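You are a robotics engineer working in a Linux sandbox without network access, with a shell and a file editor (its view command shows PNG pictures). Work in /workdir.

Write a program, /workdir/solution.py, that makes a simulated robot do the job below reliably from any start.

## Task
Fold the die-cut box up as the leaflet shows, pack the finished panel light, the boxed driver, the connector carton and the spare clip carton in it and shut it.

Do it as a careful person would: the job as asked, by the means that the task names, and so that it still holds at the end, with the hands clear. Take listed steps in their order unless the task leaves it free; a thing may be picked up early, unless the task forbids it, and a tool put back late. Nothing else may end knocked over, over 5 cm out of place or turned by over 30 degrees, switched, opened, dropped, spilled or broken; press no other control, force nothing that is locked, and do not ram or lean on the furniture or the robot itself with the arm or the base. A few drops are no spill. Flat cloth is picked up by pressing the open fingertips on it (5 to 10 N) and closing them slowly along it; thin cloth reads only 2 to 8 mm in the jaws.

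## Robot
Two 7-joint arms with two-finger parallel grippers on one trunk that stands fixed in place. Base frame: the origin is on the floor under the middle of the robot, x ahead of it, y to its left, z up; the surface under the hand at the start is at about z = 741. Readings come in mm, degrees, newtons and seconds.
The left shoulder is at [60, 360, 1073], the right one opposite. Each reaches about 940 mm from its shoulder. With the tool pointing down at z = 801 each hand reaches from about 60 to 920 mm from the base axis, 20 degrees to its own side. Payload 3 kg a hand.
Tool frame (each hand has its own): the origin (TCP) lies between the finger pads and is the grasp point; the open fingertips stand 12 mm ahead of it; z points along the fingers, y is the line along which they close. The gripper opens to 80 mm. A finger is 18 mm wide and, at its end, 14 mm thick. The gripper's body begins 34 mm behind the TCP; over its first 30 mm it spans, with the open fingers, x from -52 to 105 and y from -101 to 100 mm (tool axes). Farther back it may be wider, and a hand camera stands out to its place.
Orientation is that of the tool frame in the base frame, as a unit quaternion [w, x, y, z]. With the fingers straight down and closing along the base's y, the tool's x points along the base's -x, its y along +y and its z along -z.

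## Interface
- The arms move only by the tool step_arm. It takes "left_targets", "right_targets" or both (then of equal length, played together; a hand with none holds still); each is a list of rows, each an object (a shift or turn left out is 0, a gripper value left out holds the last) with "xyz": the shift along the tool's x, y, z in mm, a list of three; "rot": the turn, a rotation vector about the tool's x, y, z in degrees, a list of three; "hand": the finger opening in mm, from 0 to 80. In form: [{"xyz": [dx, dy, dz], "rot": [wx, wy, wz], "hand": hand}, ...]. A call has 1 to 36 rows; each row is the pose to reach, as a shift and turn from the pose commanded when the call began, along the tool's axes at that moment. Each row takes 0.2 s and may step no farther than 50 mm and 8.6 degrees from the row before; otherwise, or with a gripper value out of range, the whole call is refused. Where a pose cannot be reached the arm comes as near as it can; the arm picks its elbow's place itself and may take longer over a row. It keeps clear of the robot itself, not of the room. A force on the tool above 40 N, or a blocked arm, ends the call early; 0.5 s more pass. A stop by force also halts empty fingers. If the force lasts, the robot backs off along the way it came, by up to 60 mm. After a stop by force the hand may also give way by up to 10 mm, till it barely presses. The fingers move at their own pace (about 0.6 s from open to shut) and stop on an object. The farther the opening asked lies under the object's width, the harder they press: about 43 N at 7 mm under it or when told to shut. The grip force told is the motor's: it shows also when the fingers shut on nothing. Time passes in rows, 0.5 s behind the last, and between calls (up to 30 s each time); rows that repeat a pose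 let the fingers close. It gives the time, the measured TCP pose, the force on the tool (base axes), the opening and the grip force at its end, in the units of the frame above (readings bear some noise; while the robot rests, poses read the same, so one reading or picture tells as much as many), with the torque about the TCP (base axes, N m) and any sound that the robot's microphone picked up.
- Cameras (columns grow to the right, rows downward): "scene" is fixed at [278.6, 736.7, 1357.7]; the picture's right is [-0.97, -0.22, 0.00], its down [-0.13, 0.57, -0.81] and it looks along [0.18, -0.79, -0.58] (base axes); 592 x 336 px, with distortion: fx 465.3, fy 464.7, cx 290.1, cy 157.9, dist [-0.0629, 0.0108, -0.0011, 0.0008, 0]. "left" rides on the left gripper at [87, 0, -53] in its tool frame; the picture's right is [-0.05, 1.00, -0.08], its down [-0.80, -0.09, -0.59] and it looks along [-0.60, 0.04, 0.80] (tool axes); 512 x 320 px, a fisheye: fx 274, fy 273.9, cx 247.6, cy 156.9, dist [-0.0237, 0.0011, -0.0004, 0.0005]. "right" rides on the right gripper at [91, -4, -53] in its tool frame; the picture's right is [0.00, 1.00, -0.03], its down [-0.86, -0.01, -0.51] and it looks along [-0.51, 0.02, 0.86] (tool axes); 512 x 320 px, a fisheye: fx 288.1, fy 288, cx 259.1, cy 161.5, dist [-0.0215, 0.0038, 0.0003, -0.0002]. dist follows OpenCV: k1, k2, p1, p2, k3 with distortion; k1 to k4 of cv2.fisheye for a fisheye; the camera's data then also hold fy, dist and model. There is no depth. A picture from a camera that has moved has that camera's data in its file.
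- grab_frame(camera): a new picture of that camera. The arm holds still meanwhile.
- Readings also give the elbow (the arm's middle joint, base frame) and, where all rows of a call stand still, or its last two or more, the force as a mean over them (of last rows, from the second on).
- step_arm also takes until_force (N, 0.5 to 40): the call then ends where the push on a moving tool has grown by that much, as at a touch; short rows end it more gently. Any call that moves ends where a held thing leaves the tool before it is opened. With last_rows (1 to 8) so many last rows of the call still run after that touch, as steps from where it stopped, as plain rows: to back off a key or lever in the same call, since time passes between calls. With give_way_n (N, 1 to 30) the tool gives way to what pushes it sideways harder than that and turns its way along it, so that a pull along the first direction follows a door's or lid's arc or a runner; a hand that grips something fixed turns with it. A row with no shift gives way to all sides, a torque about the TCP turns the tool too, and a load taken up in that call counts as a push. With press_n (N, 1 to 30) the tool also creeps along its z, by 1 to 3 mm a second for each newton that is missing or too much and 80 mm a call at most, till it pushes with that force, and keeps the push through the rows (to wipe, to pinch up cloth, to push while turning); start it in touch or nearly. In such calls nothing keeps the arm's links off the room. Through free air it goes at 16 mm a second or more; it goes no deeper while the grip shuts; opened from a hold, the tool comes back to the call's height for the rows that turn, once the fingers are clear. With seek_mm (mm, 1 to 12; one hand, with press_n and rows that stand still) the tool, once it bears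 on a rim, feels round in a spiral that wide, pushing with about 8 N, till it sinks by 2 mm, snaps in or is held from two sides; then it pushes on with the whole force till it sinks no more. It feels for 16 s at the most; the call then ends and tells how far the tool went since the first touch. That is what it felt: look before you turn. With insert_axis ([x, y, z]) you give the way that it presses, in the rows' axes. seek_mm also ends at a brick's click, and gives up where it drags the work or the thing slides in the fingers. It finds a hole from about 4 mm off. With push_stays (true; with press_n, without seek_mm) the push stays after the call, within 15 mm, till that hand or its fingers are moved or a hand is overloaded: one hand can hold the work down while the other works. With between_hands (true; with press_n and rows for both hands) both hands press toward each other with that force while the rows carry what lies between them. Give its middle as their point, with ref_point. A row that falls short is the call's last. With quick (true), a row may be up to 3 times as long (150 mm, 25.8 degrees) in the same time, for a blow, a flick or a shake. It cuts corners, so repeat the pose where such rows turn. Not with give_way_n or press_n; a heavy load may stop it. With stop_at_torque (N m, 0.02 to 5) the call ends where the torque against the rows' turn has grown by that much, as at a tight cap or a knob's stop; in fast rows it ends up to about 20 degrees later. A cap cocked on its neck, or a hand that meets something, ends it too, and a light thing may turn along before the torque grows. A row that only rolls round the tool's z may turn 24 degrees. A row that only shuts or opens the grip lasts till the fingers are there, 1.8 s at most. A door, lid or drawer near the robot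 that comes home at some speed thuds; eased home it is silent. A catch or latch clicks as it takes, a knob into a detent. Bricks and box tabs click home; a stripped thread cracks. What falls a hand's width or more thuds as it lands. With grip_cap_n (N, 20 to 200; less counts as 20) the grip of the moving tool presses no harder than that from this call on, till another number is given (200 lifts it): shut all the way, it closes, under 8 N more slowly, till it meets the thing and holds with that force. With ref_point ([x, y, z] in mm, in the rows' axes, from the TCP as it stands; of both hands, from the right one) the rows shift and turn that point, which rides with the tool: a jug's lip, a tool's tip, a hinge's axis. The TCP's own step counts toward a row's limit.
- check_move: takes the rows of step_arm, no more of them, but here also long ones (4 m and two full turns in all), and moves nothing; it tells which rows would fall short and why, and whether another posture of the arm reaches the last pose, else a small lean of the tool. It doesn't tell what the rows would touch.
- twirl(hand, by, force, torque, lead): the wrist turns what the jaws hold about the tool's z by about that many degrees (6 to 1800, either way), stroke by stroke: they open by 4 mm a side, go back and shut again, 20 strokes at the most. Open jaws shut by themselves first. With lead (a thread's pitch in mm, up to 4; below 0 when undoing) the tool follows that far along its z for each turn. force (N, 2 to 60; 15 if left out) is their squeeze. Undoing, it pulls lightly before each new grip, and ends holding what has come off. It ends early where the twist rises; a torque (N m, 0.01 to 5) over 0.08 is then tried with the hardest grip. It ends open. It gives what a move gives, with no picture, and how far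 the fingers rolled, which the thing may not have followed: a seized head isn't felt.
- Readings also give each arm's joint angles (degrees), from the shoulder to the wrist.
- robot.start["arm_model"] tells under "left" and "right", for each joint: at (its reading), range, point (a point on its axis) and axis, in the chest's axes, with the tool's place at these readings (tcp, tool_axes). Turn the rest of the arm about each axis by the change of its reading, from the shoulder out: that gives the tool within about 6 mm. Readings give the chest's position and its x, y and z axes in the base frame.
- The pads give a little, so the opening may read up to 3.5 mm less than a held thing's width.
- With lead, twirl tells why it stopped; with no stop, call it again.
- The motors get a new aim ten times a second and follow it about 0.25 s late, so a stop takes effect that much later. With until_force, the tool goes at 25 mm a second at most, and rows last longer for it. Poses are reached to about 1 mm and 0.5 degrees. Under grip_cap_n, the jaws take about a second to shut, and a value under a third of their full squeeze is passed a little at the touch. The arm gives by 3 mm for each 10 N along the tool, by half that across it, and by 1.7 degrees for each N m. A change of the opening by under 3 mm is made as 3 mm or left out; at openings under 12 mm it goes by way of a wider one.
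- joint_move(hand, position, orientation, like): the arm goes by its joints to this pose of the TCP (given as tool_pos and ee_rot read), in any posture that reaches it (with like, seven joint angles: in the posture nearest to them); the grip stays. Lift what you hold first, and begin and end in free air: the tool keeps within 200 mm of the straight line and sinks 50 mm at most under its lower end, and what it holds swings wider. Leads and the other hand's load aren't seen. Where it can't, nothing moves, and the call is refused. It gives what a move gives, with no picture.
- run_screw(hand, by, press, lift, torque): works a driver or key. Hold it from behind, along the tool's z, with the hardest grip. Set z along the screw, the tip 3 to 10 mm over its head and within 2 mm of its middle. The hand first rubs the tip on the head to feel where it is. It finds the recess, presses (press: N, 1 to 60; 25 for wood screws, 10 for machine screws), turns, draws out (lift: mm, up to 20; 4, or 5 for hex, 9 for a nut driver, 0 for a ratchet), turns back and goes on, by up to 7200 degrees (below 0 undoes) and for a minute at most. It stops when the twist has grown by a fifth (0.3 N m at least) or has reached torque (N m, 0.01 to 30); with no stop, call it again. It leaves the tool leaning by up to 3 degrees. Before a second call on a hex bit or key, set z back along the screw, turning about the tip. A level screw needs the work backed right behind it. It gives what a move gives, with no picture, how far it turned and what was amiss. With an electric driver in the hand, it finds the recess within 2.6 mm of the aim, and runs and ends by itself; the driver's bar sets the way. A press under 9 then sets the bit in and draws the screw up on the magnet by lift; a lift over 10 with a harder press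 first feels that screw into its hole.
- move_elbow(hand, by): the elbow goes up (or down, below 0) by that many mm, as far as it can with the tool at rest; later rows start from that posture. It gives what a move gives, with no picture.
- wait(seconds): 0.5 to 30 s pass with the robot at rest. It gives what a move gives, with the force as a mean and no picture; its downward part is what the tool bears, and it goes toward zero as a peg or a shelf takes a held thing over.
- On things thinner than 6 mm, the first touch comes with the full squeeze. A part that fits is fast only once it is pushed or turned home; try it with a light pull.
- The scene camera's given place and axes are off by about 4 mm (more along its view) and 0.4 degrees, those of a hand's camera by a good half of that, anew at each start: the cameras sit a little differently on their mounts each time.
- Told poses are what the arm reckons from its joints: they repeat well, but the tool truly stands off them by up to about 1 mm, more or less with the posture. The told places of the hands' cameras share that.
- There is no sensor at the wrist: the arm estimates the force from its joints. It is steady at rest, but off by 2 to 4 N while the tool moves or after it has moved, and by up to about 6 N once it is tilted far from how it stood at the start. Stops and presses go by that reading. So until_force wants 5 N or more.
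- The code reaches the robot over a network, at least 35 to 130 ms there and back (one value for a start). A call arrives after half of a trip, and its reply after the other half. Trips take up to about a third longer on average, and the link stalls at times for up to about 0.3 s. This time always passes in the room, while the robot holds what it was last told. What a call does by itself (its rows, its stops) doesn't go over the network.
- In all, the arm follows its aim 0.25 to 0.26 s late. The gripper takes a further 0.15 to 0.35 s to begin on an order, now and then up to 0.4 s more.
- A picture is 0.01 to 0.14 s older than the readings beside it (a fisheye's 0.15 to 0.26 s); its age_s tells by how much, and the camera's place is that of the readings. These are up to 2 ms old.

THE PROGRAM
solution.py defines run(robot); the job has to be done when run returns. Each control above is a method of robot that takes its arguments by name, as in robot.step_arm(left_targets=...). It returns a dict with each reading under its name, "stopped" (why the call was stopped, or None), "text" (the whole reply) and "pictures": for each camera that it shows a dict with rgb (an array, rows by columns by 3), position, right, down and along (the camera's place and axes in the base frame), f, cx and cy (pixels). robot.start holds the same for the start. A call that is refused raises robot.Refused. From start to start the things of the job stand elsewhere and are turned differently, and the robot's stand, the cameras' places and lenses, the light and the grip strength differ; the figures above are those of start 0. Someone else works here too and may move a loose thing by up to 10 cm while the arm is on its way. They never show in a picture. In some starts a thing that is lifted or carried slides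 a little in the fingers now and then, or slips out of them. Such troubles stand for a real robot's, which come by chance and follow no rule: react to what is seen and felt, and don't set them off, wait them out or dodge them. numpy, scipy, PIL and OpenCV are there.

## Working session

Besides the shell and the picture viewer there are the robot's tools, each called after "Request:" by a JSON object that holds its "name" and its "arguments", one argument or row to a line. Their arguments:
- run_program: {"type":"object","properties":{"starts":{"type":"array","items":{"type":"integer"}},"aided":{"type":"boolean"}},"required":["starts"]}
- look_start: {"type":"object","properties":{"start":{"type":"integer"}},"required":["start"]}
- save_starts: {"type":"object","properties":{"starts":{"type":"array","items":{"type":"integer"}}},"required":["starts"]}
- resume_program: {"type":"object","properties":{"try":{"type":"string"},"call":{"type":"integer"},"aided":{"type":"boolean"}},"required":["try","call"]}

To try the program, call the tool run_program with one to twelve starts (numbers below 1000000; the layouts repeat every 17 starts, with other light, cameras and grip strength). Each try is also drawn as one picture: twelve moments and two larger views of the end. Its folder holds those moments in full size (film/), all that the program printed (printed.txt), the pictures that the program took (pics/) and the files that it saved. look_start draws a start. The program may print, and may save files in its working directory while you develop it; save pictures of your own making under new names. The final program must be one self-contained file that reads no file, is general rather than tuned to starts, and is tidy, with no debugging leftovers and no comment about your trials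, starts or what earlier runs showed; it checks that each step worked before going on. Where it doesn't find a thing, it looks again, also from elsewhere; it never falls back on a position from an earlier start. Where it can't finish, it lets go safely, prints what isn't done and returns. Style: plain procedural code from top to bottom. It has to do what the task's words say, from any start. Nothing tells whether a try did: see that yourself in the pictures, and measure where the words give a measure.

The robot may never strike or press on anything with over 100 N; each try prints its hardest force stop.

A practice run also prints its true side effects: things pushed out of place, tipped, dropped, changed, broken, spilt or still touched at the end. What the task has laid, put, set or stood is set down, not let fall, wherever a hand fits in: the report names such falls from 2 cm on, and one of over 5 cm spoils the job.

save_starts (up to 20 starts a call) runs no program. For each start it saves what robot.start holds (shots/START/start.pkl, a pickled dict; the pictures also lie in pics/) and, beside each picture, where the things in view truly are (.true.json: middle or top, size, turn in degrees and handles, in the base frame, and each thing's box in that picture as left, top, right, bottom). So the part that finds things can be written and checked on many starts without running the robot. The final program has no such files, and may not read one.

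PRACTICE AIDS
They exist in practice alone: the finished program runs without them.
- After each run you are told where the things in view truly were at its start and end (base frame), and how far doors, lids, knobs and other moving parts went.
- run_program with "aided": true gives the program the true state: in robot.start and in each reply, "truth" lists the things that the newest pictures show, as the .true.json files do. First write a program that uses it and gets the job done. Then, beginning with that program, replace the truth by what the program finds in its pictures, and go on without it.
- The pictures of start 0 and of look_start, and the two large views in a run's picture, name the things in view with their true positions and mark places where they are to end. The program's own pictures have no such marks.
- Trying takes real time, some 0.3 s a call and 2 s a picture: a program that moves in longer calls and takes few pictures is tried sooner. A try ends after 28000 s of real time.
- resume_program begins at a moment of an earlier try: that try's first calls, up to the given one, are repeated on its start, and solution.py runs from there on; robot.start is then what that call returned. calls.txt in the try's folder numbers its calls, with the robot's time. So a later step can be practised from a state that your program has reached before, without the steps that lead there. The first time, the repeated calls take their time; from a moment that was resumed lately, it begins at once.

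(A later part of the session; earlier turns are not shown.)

```bash
cd /workdir; cat E.py; cat S.sh L.sh; cat dry.py
```

```text
def ed(f,*pairs):
    s=open('/workdir/'+f).read()
    for a,b in zip(pairs[::2],pairs[1::2]):
        assert s.count(a)==1,(s.count(a),a)
        s=s.replace(a,b)
    open('/workdir/'+f,'w').write(s)
def cut(f,a,b,new):
    s=open('/workdir/'+f).read();i=s.index(a);j=s.index(b,i+1) if b else len(s)
    open('/workdir/'+f,'w').write(s[:i]+new+s[j:])
#!/bin/bash
# S.sh run : one short block per start
for d in $(ls -d runs/$1* | sort -V); do echo "--- $d $(grep '^==' $d/log.txt | tail -1)"; grep -E "^FAIL|^DONE|STOP|REFUSED|TEXT" $d/log.txt | grep -v "held thing left\|heard: click" | sed -e 's/ |.*//' -e 's/the force on the tool passed its limit at//' -e 's/(the read.*//' | cut -c1-170 | tail -${2:-6}; done
#!/bin/bash
# L.sh run_glob : summary ; L.sh run_glob from to [cols] : calls
for d in runs/$1*; do echo "--- $d"
if [ -z "$2" ]; then grep -E "^[A-Z=]|^  |STOP|TEXT|REFUSED" $d/log.txt | sed -e 's/ |.*//' | cut -c1-150
else awk -v a=$2 -v b=$3 'match($0,/#[0-9]+/){n=substr($0,RSTART+1,RLENGTH-1)+0} n>=a&&n<=b' $d/log.txt | { if [ -z "$4" ]; then sed -e 's/ |.*//'; else cat; fi; } | sed -e 's/-0\([] ]\)/0\1/g' | cut -c1-170; fi; done
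# kinematic dry run: dry.py edge racky [slope]
import sys,pickle,kin
exec(''.join(open(f'/workdir/s{k}.py').read() for k in (1,2,3,4)))
edge,racky=map(float,sys.argv[1:3]);slope=float(sys.argv[3]) if len(sys.argv)>3 else 0
st=pickle.load(open('shots/0/start.pkl','rb'))
worst={}
def who():
    f=sys._getframe(2);n=[]
    while f.f_code.co_name!='<module>':
        if f.f_code.co_name not in('move','go','travel','feel','set_fingers','step_arm'): n.append(f.f_code.co_name+(str([f.f_locals.get(k) for k in 'st' if k in f.f_locals]) if f.f_code.co_name in('stand_up','fold_ear') else ''))
        f=f.f_back
    return '<'.join(n)
def note(kind,v,txt=''):
    k=(who(),kind)
    if v>worst.get(k,(-1e9,))[0]: worst[k]=(v,txt)
class Fake:
    class Refused(Exception): pass
    def __init__(s):
        s.start=dict(st);s.q={h:np.array(st[h+'_joint angles'],float) for h in HANDS};s.w={h:80 for h in HANDS}
        job.reply=st;s.p={h:tool_pose(h) for h in HANDS}
    def rep(s):
        r=dict(st,stopped=None,text='heard: click click')
        for h in HANDS: r.update({h+'_tool_pos':s.p[h][0],h+'_ee_rot':np.roll(Rotation.from_matrix(s.p[h][1]).as_quat(),1),h+'_joint angles':s.q[h],h+'_grip_width':max(s.w[h],3),h+'_grasp_force':12})
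        return r
    def step_arm(s,**k):
        for h in HANDS:
            p,R=s.p[h]
            for row in k.get(h+'_targets',()):
                s.p[h]=p+R@row['xyz'],R@Rotation.from_rotvec(row['rot'],degrees=True).as_matrix();s.w[h]=row.get('hand',s.w[h])
                q,e=kin.ik(h,*s.p[h],q0=s.q[h],q3=None,it=25);d=abs(q-s.q[h]).max();s.q[h]=q
                t=f"{h[0]} {in_box(s.p[h][0]).round()} q{q.round()}"
                if e>1.5: note('reach',e,t)
                if q[3]<42: note('stretch',-q[3],t)
                if q[3]>169: note('near',q[3],t)
                if d>28: note('jump',d,t)
                c=kin.clearance(s.q['left'],s.q['right'],s.w['left'],s.w['right'])[0]
                if c<35: note('meet',-c,t)
        return s.rep()
    def joint_move(s,hand,position,orientation,like):
        q,e=kin.ik(hand,*s.p[hand],q0=like,q3=like[2])
        if e<2: s.q[hand]=q
        else: note('elbow',e)
        return s.rep()
begin(Fake())
job.edge=(slope,edge);job.rack=np.array([edge+200,racky,830.]);plan_places()
job.origin=np.r_[job.side_place[:2],741.];job.yaw=-9
def look(h,*c):
    for n in c:
        if job.folds[n]==83: job.folds[n]=89
def feel(hand,pose):
    go(hand,[shifted(pose,UP*min(10,norm(job.aim[hand][0]-pose[0])*0.4))]);return True
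keep_holding=lambda:0;holds_something=lambda h:True
find_lamp=lambda v:SimpleNamespace(middle=job.rack,yaw=0);take_view=lambda h:0;find_lamp_in_box=lambda v:LAMP_PLACE
_sf=set_fingers
def set_fingers(h,w,**k):
    x=_sf(h,w,**k);return 35 if sys._getframe(1).f_code.co_name=='take_lamp' else x
def pack_carton(name,span,v):
    travel('right',[raised(job.aim['right'],180),(np.array([edge+200,-540,836.]),orient(180),30)]);set_elbow('right',0);lower_carton(v,30)
for h in HANDS: stand_aside(h)
for step in list(STEPS.values())[4:]: step()
print('==',sys.argv[1:],job.side_place,job.tray_place,job.wing_place,job.pack_place)
for (w,k),(v,t) in worst.items(): print(k,round(abs(v) if k!='meet' else -v),w,t.replace('.','').replace('  ',' ').replace('  ',' '))
```

```bash
cd /workdir && for s in 1 3 4 8; do n=$(grep '^== .* shut_lid' runs/077_start$s/log.txt | sed 's/.*#\([0-9]*\) .*/\1/'); echo start $s $n; awk -v a=$n 'match($0,/#[0-9]+/){n=substr($0,RSTART+1,RLENGTH-1)+0} n>=a' runs/077_start$s/log.txt | sed -e 's/ |.*//' | cut -c1-170 | head -24; done
```

```text
start 1 611
 #611 lower_car r [-86.4 11.4 95.0] e[-0 -1 0] F[-2 2 -2] w37.6/0.1 o[-1 -1 0] 
== #611 shut_lid t=1225 real=1748
 #612 stand_asi r [-86.9 -134.5 125.5] e[-0 0 0] F[-2 0 -0] w37.6/0.1 o[-0 -0 0] 
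 #613 set_elbow r [-86.5 -135.0 125.5] e[0 -1 0] F[-1 -0 0] w37.6/0.0 o[-1 -0 0] 
 #614 stand_asi r [-86.5 -155.3 205.0] e[-0 -0 -0] F[-0 1 -2] w37.6/0.1 o[-1 0 0] 
 #615 stand_asi r [30.2 -400.2 234.0] e[0 -0 -1] F[-1 -2 -0] w79.6/0.1 o[-1 0 0] 
LOOK #619 lr 0.68 [503 -52 732 0.3] err[1.2 0.4 -0.2 0.0] fro=90 led=85 inn=94 bac=14(12) lid=-2 fla=57(48) fw=88 ffe=90 nw=88 nfe=90 
 #620 hover l [-120.5 70.9 99.9] e[-0 1 -0] F[-2 -0 1] w28.4/0.1 o[-2 -0 -0] 
 #621 hover l [-119.9 70.2 43.4] e[0 0 0] F[-1 -2 -0] w28.4/0.0 o[-1 0 0] 
 #622 pinch_sid l [-119.8 70.2 43.5] e[0 -0 0] F[-1 -0 2] w2.9/43.3 o[-1 0 0] 
== #622 hook_under 185.2 t=1243 real=1764
 #623 hook_unde r [0.5 -340.9 172.6] e[1 0 0] F[-1 -2 0] w75.7/0.0 o[-0 -2 -0] 
 #624 hook_unde r [-0.6 -338.3 76.1] e[-1 -0 -0] F[-1 1 1] w75.7/0.1 o[-1 -1 1] 
 #625 hook_unde r [0.7 -311.5 50.0] e[1 -4 0] F[-0 0 -0] w75.7/0.0 o[-1 -0 1] touch
FAIL Stuck('the finger did not get under the lid') hook_under:1256 < shut_lid:1467 < rest:1628
LOOK #628 end [503 -52 732 0.3] err[0.5 0.3 -0.2 0.1] fro=90 led=85 inn=94 bac=7 lid=-3 fla=61 fw=88 fbe=90 ns=90 nw=88 nfe=90 nbe=90 
  end finished  [24 -10 21] yaw -179 tilt 180
  end boxed dri [-86 -57 14] yaw 91 tilt 0
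  end connector [-88 58 13] yaw -0 tilt 0
  end spare cli [-86 13 13] yaw -180 tilt 0
start 3 634
 #634 lower_car r [-86.4 12.6 94.8] e[0 -1 -0] F[-0 2 2] w37.7/0.1 o[-1 0 -1] 
== #634 shut_lid t=1253 real=1751
 #635 stand_asi r [-86.9 -135.1 125.0] e[-0 -0 -0] F[-3 3 2] w37.7/0.1 o[-1 1 -2] 
 #636 stand_asi r [-85.3 -155.0 205.8] e[1 0 1] F[-1 4 1] w37.7/0.0 o[-0 -1 -2] 
 #637 stand_asi r [29.6 -400.2 233.9] e[-0 -0 -1] F[-1 4 3] w79.6/0.1 o[-1 -0 -1] 
LOOK #641 lr 0.76 [622 3 739 -0.1] err[2.0 -0.3 -0.2 -0.1] fro=90 led=82 inn=97 bac=6(3) lid=-3 fla=57(60) fs=89 fw=76 ffe=90 fbe=91 nw=88 
 #642 hover l [-121.0 70.1 99.8] e[-1 0 -0] F[-2 -0 -2] w28.2/0.0 o[-2 4 2] 
 #643 hover l [-119.7 69.5 42.7] e[0 -0 -0] F[-1 -1 -1] w28.2/0.1 o[-2 4 2] 
 #644 pinch_sid l [-119.6 69.6 42.6] e[0 0 -0] F[-1 -1 -1] w2.7/35.7 o[-3 3 2] 
== #644 raise_back t=1268 real=1765
 #645 hover r [117.6 -267.6 111.2] e[1 -0 1] F[-4 4 4] w39.8/0.1 o[-1 -1 -1] 
 #646 hover r [117.0 -267.6 110.8] e[0 -0 1] F[-1 3 3] w29.6/0.0 o[-1 -0 0] 
 #647 set_elbow r [116.7 -267.4 111.0] e[-0 0 0] F[-4 2 2] w29.6/0.0 o[-1 0 -0] 
 #648 hover r [117.3 -267.1 32.6] e[0 0 1] F[-4 2 0] w29.6/0.1 o[-3 1 1] 
 #649 raise_bac r [116.9 -267.3 31.2] e[-0 -0 -1] F[-4 4 2] w2.7/36.2 o[0 -2 1] 
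 #650 raise_bac r [117.8 -146.7 167.0] e[1 -2 -0] F[-0 1 3] w2.7/35.3 o[-2 3 -1] 
 #651 raise_bac r [117.2 -247.0 87.0] e[0 0 -1] F[-1 4 4] w29.9/0.0 o[-2 -1 -2] 
 #652 raise_bac r [117.2 -247.1 146.2] e[0 -0 -2] F[-1 2 2] w29.9/0.0 o[-2 -0 -1] 
 #653 raise_bac r [-89.4 -300.1 150.3] e[1 -0 0] F[-1 3 0] w79.9/0.2 o[-2 1 -2] 
LOOK #655 r 0.75 [623 6 739 0.1] err[0.5 1.5 -0.2 -0.1] fro=90 led=82 inn=97 bac=nan(16) fla=57 ffe=90 ns=90 nw=88 nbe=91 
== #655 hook_under 185.2 t=1291 real=1836
 #656 hook_unde r [-1.0 -340.4 173.1] e[-1 1 1] F[-3 1 2] w76.2/0.1 o[-3 1 -1] 
 #657 hook_unde r [0.9 -339.3 76.2] e[1 -1 -0] F[-4 5 2] w76.2/0.1 o[-3 0 -2] 
 #658 hook_unde r [0.0 -310.8 50.0] e[0 -4 0] F[-1 2 1] w76.2/0.0 o[-2 1 -2] touch
start 4 640
 #640 lower_car r [-87.2 12.7 94.4] e[-0 1 -1] F[1 -1 1] w38.0/0.2 o[-1 1 2] 
== #640 shut_lid t=1267 real=1787
 #641 stand_asi r [-87.3 -134.5 125.8] e[-0 0 1] F[-1 -2 1] w38.0/0.1 o[-1 2 0] 
 #642 stand_asi r [-88.0 -154.3 205.2] e[-1 1 0] F[-0 -1 1] w38.0/0.1 o[-1 1 1] 
 #643 stand_asi r [31.4 -400.6 235.3] e[1 -1 0] F[0 -2 1] w79.9/0.1 o[-1 2 0] 
LOOK #647 lr 0.87 [571 -76 748 0.6] err[2.4 -0.7 0.3 0.4] fro=90 led=84 inn=96 bac=14(12) lid=-2 fla=57(48) fw=88 ffe=90 nw=90 nfe=90 
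 #648 hover l [-120.6 70.8 99.0] e[-1 1 -1] F[-1 1 0] w27.7/0.1 o[-1 -3 0] 
 #649 hover l [-119.6 69.3 43.6] e[0 -1 1] F[-1 2 0] w27.7/0.0 o[-1 -2 0] 
 #650 pinch_sid l [-119.8 69.6 43.5] e[-0 0 -0] F[-2 2 1] w2.6/28.5 o[-1 -2 0] 
== #650 hook_under 185.2 t=1284 real=1802
 #651 hook_unde r [-0.4 -340.7 173.5] e[-0 0 1] F[-0 -1 1] w75.9/0.0 o[-1 2 1] 
 #652 hook_unde r [0.4 -337.7 75.5] e[0 1 -1] F[-1 -0 0] w75.9/0.0 o[-0 1 1] 
 #653 hook_unde r [0.0 -308.7 50.2] e[0 -2 1] F[-1 -4 2] w75.9/0.7 o[-1 3 2] 
 #654 hook_unde r [0.8 -306.0 50.1] e[1 -7 1] F[-2 -2 1] w75.9/0.4 o[-1 4 1] touch
 #655 shut_lid r [-1.4 -49.0 245.5] e[-1 -2 1] F[-1 -1 2] w75.9/0.9 o[-1 2 2] 
 #656 shut_lid r [-1.3 -41.2 219.9] e[-1 -3 8] F[-3 -3 16] w55.4/10.9 o[0 1 1] 
 #657 let_side_ l [-120.3 71.1 43.6] e[-1 2 0] F[0 1 1] w28.1/0.0 o[-3 -2 16] 
 #658 let_side_ l [-120.8 71.3 105.2] e[-1 2 0] F[0 2 -1] w28.1/0.0 o[-2 -3 15] 
 #659 stand_asi l [-120.5 135.2 124.6] e[0 0 -1] F[-1 0 -0] w28.1/0.0 o[-4 -3 16] 
 #660 stand_asi l [-120.3 154.4 205.0] e[1 -1 0] F[-1 1 -1] w28.1/0.2 o[-3 -3 15] 
 #661 stand_asi l [30.4 320.2 234.6] e[0 0 -0] F[-1 1 -0] w79.9/0.0 o[-3 -3 16] 
 #662 tuck_lid r [0.0 -34.6 220.6] e[0 -41 36] F[-1 -1 9] w52.5/2.9 o[-1 3 1] touch
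 #663 tuck_lid r [0.5 -38.1 220.0] e[1 0 8] F[-5 -0 25] w54.1/7.7 o[-1 3 1] 
 #664 tuck_lid r [1.5 -39.2 221.5] e[1 -44 38] F[-3 -2 9] w52.1/1.9 o[-0 2 1] touch
start 8 628
 #628 lower_car r [-86.5 11.9 94.6] e[-0 -1 -0] F[1 1 1] w37.8/0.0 o[1 1 -0] 
== #628 shut_lid t=1231 real=1737
 #629 stand_asi r [-85.9 -134.8 125.8] e[1 0 1] F[2 1 0] w37.8/0.1 o[0 1 -1] 
 #630 stand_asi r [-86.7 -154.7 204.4] e[-0 0 -1] F[3 0 0] w37.8/0.1 o[1 1 0] 
 #631 stand_asi r [30.3 -400.0 235.7] e[0 0 1] F[1 1 -0] w80.0/0.1 o[1 2 1] 
LOOK #635 lr 0.79 [558 2 744 0.6] err[2.0 0.1 0.5 0.1] fro=90 led=84 inn=96 bac=14(12) lid=-2 fla=57(56) fw=88 ffe=90 nw=88 nfe=90 
 #636 hover l [-120.1 68.7 99.7] e[-0 -1 -0] F[-0 1 -1] w28.1/0.0 o[2 2 -0] 
 #637 hover l [-119.8 70.4 43.2] e[0 0 0] F[1 1 -1] w28.1/0.1 o[2 1 0] 
 #638 pinch_sid l [-119.9 70.5 42.4] e[-0 0 -1] F[0 1 -1] w2.7/31.0 o[2 1 0] 
== #638 hook_under 185.2 t=1246 real=1751
 #639 hook_unde r [-0.1 -340.8 171.8] e[-0 0 -0] F[2 1 2] w76.0/0.0 o[0 1 -1] 
 #640 hook_unde r [0.3 -338.6 76.0] e[0 -0 -0] F[1 1 2] w76.0/0.0 o[0 1 -1] 
 #641 hook_unde r [-0.0 -308.7 50.3] e[-0 -2 1] F[2 -3 1] w76.4/0.9 o[-1 3 -1] 
 #642 hook_unde r [0.6 -306.7 49.5] e[1 -8 0] F[2 -0 1] w76.0/0.4 o[-1 4 -1] touch
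 #643 shut_lid r [-0.4 -47.5 245.5] e[-0 -0 1] F[1 -0 3] w76.0/0.1 o[1 3 -0] 
 #644 shut_lid r [-0.1 -39.4 221.0] e[-0 -1 9] F[-0 -1 18] w54.2/7.6 o[1 2 -1] 
 #645 let_side_ l [-120.6 72.6 42.3] e[-1 2 -1] F[0 1 -1] w27.7/0.1 o[-0 -1 19] 
 #646 let_side_ l [-120.7 72.6 104.2] e[-1 2 -1] F[0 1 -1] w27.7/0.0 o[0 -1 18] 
 #647 stand_asi l [-120.1 135.3 124.6] e[1 0 -0] F[0 1 -2] w27.7/0.0 o[-0 -2 19] 
 #648 stand_asi l [-121.4 154.2 205.7] e[-1 -1 1] F[1 1 -1] w27.7/0.1 o[0 -1 18] 
 #649 stand_asi l [31.4 319.7 235.3] e[1 -0 0] F[1 1 -0] w80.0/0.0 o[-2 -2 19] 
 #650 tuck_lid r [1.7 -36.1 221.8] e[2 -43 37] F[2 -0 7] w51.9/1.1 o[1 0 -0] touch
 #651 tuck_lid r [2.0 -37.7 220.6] e[2 0 8] F[4 2 23] w53.8/7.4 o[1 0 -0] 
 #652 tuck_lid r [2.1 -38.7 222.2] e[2 -44 38] F[3 -2 8] w51.9/2.9 o[0 0 -1] touch
```

```bash
cd /workdir && for s in 0 7 8 4; do n=$(grep '^== .* lock_front' runs/077_start$s/log.txt | sed 's/.*#\([0-9]*\) .*/\1/'); echo start $s $n; awk -v a=$n 'match($0,/#[0-9]+/){n=substr($0,RSTART+1,RLENGTH-1)+0} n>=a' runs/077_start$s/log.txt | sed -e 's/ |.*//' | cut -c1-190 | head -18; done; tail -22 runs/077_start2/log.txt | cut -c1-220
```

```text
start 0 380
 #380 roll_fron l [1.7 88.1 45.5] e[2 -0 3] F[2 2 8] w21.6/3.0 o[-2 -0 -0] 
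== #380 lock_front t=743 real=989
 #381 lock_fron l [1.1 83.4 30.8] e[1 -0 3] F[-1 4 7] w32.5/2.2 o[-1 -0 -1] 
 #382 lock_fron l [0.6 87.9 29.0] e[1 -1 1] F[0 -0 2] w30.2/2.1 o[-1 -0 -1] 
 #383 lock_fron l [0.3 89.8 29.0] e[0 1 1] F[-1 3 4] w16.5/31.9 o[-1 -0 -1] 
 #384 lock_fron l [0.1 89.5 29.1] e[0 1 1] F[0 1 1] w30.2/0.1 o[-1 -1 -0] 
 #385 lock_fron l [0.1 89.6 29.2] e[0 1 1] F[-0 1 1] w9.2/42.9 o[-1 -1 -0] 
 #386 lock_fron l [0.3 94.6 27.9] e[0 0 -0] F[-1 -1 2] w30.2/0.7 o[-1 -1 -0] 
 #387 lock_fron l [0.1 94.7 27.1] e[0 0 -1] F[-0 1 2] w9.0/42.9 o[-1 -1 -0] 
 #388 lock_fron l [0.1 94.7 27.1] e[0 0 -1] F[-0 1 1] w9.2/22.0 o[-1 -1 -0] 
 #389 lock_fron l [0.2 94.6 27.0] e[0 0 -1] F[-4 3 11] w9.2/22.1 o[-1 -1 -0] 
 #390 lock_fron l [0.3 94.6 26.9] e[0 -0 -0] F[-7 5 19] w9.2/22.2 o[-1 -1 -0] 
 #391 lock_fron l [0.3 94.6 25.6] e[0 0 -1] F[-7 7 28] w9.5/22.1 o[-1 -1 -0] 
 #391 TEXT heard: click, click
 #392 lock_fron l [-0.4 93.3 22.9] e[-1 -1 -82] F[-1 2 3] w36.1/2.8 o[-1 -1 -0] STOP in row 3 (left hand): the force on the tool passed its limit at 47 N (the readings are from 
FAIL Stuck('the left hand met something') travel:149 < lock_front:1187 < fold_front:1199 < rest:1628
LOOK #395 end [478 -0 741 -5.5] err[3.0 0.1 -0.2 0.3] fro=90 led=84 inn=95 fs=89 ffe=90 fbe=90 ns=89 nfe=90 nbe=92 
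  end finished  [11 343 89] yaw 2 tilt 92
start 7 361
 #361 roll_fron l [0.5 87.7 45.0] e[0 -0 3] F[-0 -1 8] w22.6/5.6 o[-0 -1 0] 
== #361 lock_front t=716 real=938
 #362 lock_fron l [0.3 83.9 29.6] e[0 0 2] F[-2 1 7] w32.8/3.3 o[-1 -1 0] 
 #363 lock_fron l [-0.4 88.4 28.6] e[-0 -1 1] F[-1 -1 1] w29.8/3.1 o[-1 -1 0] STOP in row 3 (left hand): the held thing left the tool; the commanded pose is now the measured o
 #364 lock_fron l [0.4 88.5 28.5] e[0 -0 0] F[-3 -2 3] w29.6/2.7 o[-1 -1 0] 
 #365 lock_fron l [0.4 88.7 28.9] e[0 -0 1] F[-2 1 2] w21.2/29.4 o[-1 -1 0] 
 #366 lock_fron l [0.4 88.7 28.4] e[0 -0 0] F[-1 -0 2] w28.3/1.9 o[-1 -1 0] 
 #367 lock_fron l [0.6 88.7 29.8] e[1 -0 2] F[-1 0 2] w15.8/31.3 o[-1 -1 0] 
 #368 lock_fron l [-0.0 91.7 28.7] e[-0 -0 1] F[-0 -1 0] w30.0/0.0 o[-1 -1 0] 
 #369 lock_fron l [-0.2 91.8 27.9] e[-0 -0 -0] F[-0 -0 -1] w9.2/29.6 o[-0 -1 0] 
 #370 lock_fron l [0.4 93.9 27.7] e[0 -1 -0] F[-1 -1 -1] w30.2/0.1 o[-0 -1 0] 
 #371 lock_fron l [0.4 93.9 27.7] e[0 -1 -0] F[-0 -1 -0] w9.4/30.5 o[-0 -1 0] 
 #372 lock_fron l [0.4 93.9 27.6] e[0 -1 -0] F[-1 -2 -1] w9.4/19.0 o[-0 -1 0] 
 #373 lock_fron l [0.5 93.9 27.4] e[0 -1 -1] F[-7 2 14] w9.4/19.0 o[-0 -1 0] 
 #374 lock_fron l [0.6 93.9 27.1] e[0 0 -0] F[-9 3 20] w9.4/18.8 o[-0 -1 0] 
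 #374 TEXT heard: click, click
 #375 lock_fron l [0.7 94.7 22.3] e[0 1 -83] F[-1 -1 1] w34.4/0.0 o[-1 -1 0] STOP in row 3 (left hand): the force on the tool passed its limit at 40 N (the readings are from 
FAIL Stuck('the left hand met something') travel:149 < lock_front:1187 < fold_front:1199 < rest:1628
start 8 357
 #357 roll_fron l [1.6 87.5 45.6] e[2 -1 3] F[-0 1 9] w23.0/5.6 o[-0 0 1] 
== #357 lock_front t=690 real=928
 #358 lock_fron l [1.9 84.7 30.8] e[2 1 3] F[3 4 7] w30.4/4.2 o[-0 0 1] 
 #359 lock_fron l [0.7 87.3 29.5] e[1 -2 2] F[1 -0 0] w30.0/2.9 o[-0 0 1] STOP in row 3 (left hand): the held thing left the tool; the commanded pose is now the measured o
 #360 lock_fron l [0.6 88.8 29.2] e[1 -0 1] F[1 -1 3] w29.6/1.7 o[-0 0 1] 
 #361 lock_fron l [0.5 89.3 29.3] e[0 0 1] F[1 1 2] w21.8/25.9 o[-0 0 1] 
 #362 lock_fron l [0.4 88.8 28.9] e[0 -0 1] F[1 -1 1] w30.0/1.2 o[-0 0 1] 
 #363 lock_fron l [0.5 89.7 28.9] e[1 1 1] F[1 1 2] w18.3/26.4 o[-0 0 1] 
 #364 lock_fron l [0.2 91.9 28.2] e[0 -0 0] F[1 1 -0] w30.0/1.5 o[-0 0 1] 
 #365 lock_fron l [0.3 92.1 28.1] e[0 0 0] F[2 -0 1] w9.4/31.0 o[-0 0 1] 
 #366 lock_fron l [-0.1 94.3 28.1] e[-0 -0 0] F[2 -0 -1] w30.0/0.0 o[-0 0 1] 
 #367 lock_fron l [0.1 94.6 28.1] e[0 0 0] F[2 0 -2] w9.4/30.8 o[-0 0 1] 
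 #368 lock_fron l [0.1 94.6 28.1] e[0 0 0] F[2 1 -1] w9.4/19.2 o[-0 0 1] 
 #369 lock_fron l [0.3 94.5 27.7] e[0 0 -0] F[-4 3 12] w9.4/18.7 o[-0 0 1] 
 #370 lock_fron l [0.7 94.5 26.2] e[0 -0 -2] F[-5 4 20] w9.4/19.2 o[-0 0 1] 
 #370 TEXT heard: click, click
 #371 lock_fron l [0.5 94.2 95.0] e[-0 -0 -10] F[1 0 -1] w40.6/0.2 o[0 -1 1] 
 #372 stand_asi l [0.3 135.6 124.5] e[-0 1 -0] F[1 1 -2] w40.6/0.0 o[1 -1 1] 
start 4 365
 #365 roll_fron l [1.1 86.1 47.9] e[1 -2 6] F[2 -0 11] w22.4/5.7 o[-1 -3 2] 
== #365 lock_front t=723 real=953
 #366 lock_fron l [0.7 83.1 30.5] e[1 -0 3] F[-0 2 6] w32.3/4.0 o[-1 -3 2] 
 #367 lock_fron l [0.3 87.3 29.7] e[0 -2 2] F[-1 -1 3] w30.4/3.7 o[-1 -3 2] 
 #368 lock_fron l [0.8 88.8 29.7] e[1 -0 2] F[1 1 4] w22.1/24.6 o[-1 -3 2] 
 #369 lock_fron l [0.5 89.1 28.9] e[0 0 1] F[-0 1 3] w30.7/2.4 o[-1 -3 2] 
 #370 lock_fron l [0.6 87.7 29.9] e[1 -1 2] F[-1 3 3] w19.8/26.5 o[-1 -3 2] 
 #371 lock_fron l [-0.1 91.1 28.7] e[-0 -1 1] F[-0 1 2] w30.4/2.2 o[-1 -3 2] 
 #372 lock_fron l [0.2 91.4 29.5] e[0 -1 2] F[-1 2 4] w16.8/27.9 o[-1 -3 2] 
 #373 lock_fron l [0.2 91.1 28.7] e[0 -1 1] F[-0 1 3] w30.0/1.1 o[-1 -3 2] 
 #374 lock_fron l [0.2 91.1 28.3] e[0 -1 0] F[-1 3 2] w10.6/17.9 o[-1 -3 2] 
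 #375 lock_fron l [0.1 91.2 28.2] e[0 -1 0] F[-1 2 0] w30.4/0.0 o[-1 -3 2] 
 #376 lock_fron l [0.1 91.2 28.2] e[0 -1 0] F[-0 2 0] w9.2/28.4 o[-1 -3 2] 
 #377 lock_fron l [0.3 94.1 28.4] e[0 -0 0] F[-1 -0 0] w30.4/0.0 o[-1 -3 2] 
 #378 lock_fron l [0.2 94.2 28.2] e[0 -0 0] F[-1 0 0] w9.2/28.4 o[-1 -3 2] 
 #379 lock_fron l [0.2 94.2 28.0] e[0 -0 0] F[-1 0 0] w9.2/16.8 o[-1 -3 2] 
 #380 lock_fron l [0.7 93.5 27.5] e[1 -1 -0] F[-6 3 12] w9.2/16.9 o[-1 -3 2] 
 #381 lock_fron l [1.1 93.3 26.4] e[0 -0 -1] F[-7 4 20] w9.2/16.9 o[-1 -3 2] 
 #66 touch_car r [59.8 -190.1 15.5] e[-0 -0 13] F[1 0 2] w0.0/22.4 o[-0 -2 -1] touch | 24 34 10 122 -14 24 42
 #67 slide_bla l [-13.0 -119.0 15.4] e[1 1 4] F[-1 6 11] w0.0/23.0 o[1 0 9]  | 35 29 5 134 -9 18 39
 #67 slide_bla r [-17.0 -383.3 15.2] e[1 1 4] F[1 0 9] w0.0/22.6 o[-1 6 11]  | 9 21 5 151 -12 8 36
 #68 slide_bla l [-13.7 -120.7 104.2] e[0 -1 -1] F[-1 -1 -1] w0.0/23.0 o[0 -0 10]  | 33 15 8 136 -5 29 36
 #69 slide_bla r [-19.1 -384.8 104.5] e[-1 -0 -0] F[0 -0 1] w0.0/22.9 o[-1 0 -1]  | 3 3 14 155 -2 22 28
 #70 stand_asi l [-12.2 135.3 124.5] e[0 0 -0] F[-1 -1 -2] w0.0/22.4 o[0 -1 1]  | 15 -5 -3 160 -1 24 4
 #71 stand_asi l [-6.6 154.6 205.4] e[1 -0 0] F[-0 -1 -2] w0.0/22.9 o[1 -1 1]  | 13 -18 -4 157 -2 41 2
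 #72 stand_asi l [29.6 230.1 234.6] e[-0 0 -0] F[0 0 0] w79.8/0.2 o[1 -1 1]  | 19 -18 -23 151 -9 46 -83
 #73 stand_asi r [-18.6 -399.3 125.3] e[0 0 0] F[-0 -1 -0] w0.0/23.3 o[1 0 -1]  | 2 -1 13 155 1 26 24
 #74 stand_asi r [-19.2 -420.0 204.7] e[-0 -0 -0] F[-1 -1 -0] w0.0/22.1 o[1 -0 -0]  | 2 -14 11 154 4 41 18
 #75 stand_asi r [30.2 -229.3 234.7] e[0 1 -0] F[-0 -2 1] w80.1/0.1 o[-1 -1 0]  | 18 1 15 131 -0 48 -60
LOOK #79 blank [423 -37 748 -9.7] err[-2.0 -1.2 0.4 -0.2]  
== #79 check_cameras t=154 real=169
 #82 check_cam l [85.6 96.3 234.0] e[-4 36 -1] F[-2 -1 1] w79.8/0.1 o[1 -1 2] STOP in row 15 (right hand): the force on the tool passed its limit at 45 N (the readings are fro | -32 22 69 121 -24 54 -129
LOOK #82 cal [423 -37 748 -9.7]   
  mount 0.00 0.00 0.00 0.00 0.00 0.00 / 0.00 0.00 0.00 0.00 0.00 0.00
FAIL Stuck('the left hand met something') travel:149 < check_cameras:935 < rest:1628
LOOK #85 end [423 -37 748 -9.7] err[-2.0 -1.2 0.4 -0.2]  
  end finished  [-4 535 89] yaw 6 tilt 92
  end boxed dri [344 -264 11] yaw 62 tilt 0
  end connector [259 -392 10] yaw -123 tilt 0
  end spare cli [349 -147 10] yaw 135 tilt 0
```

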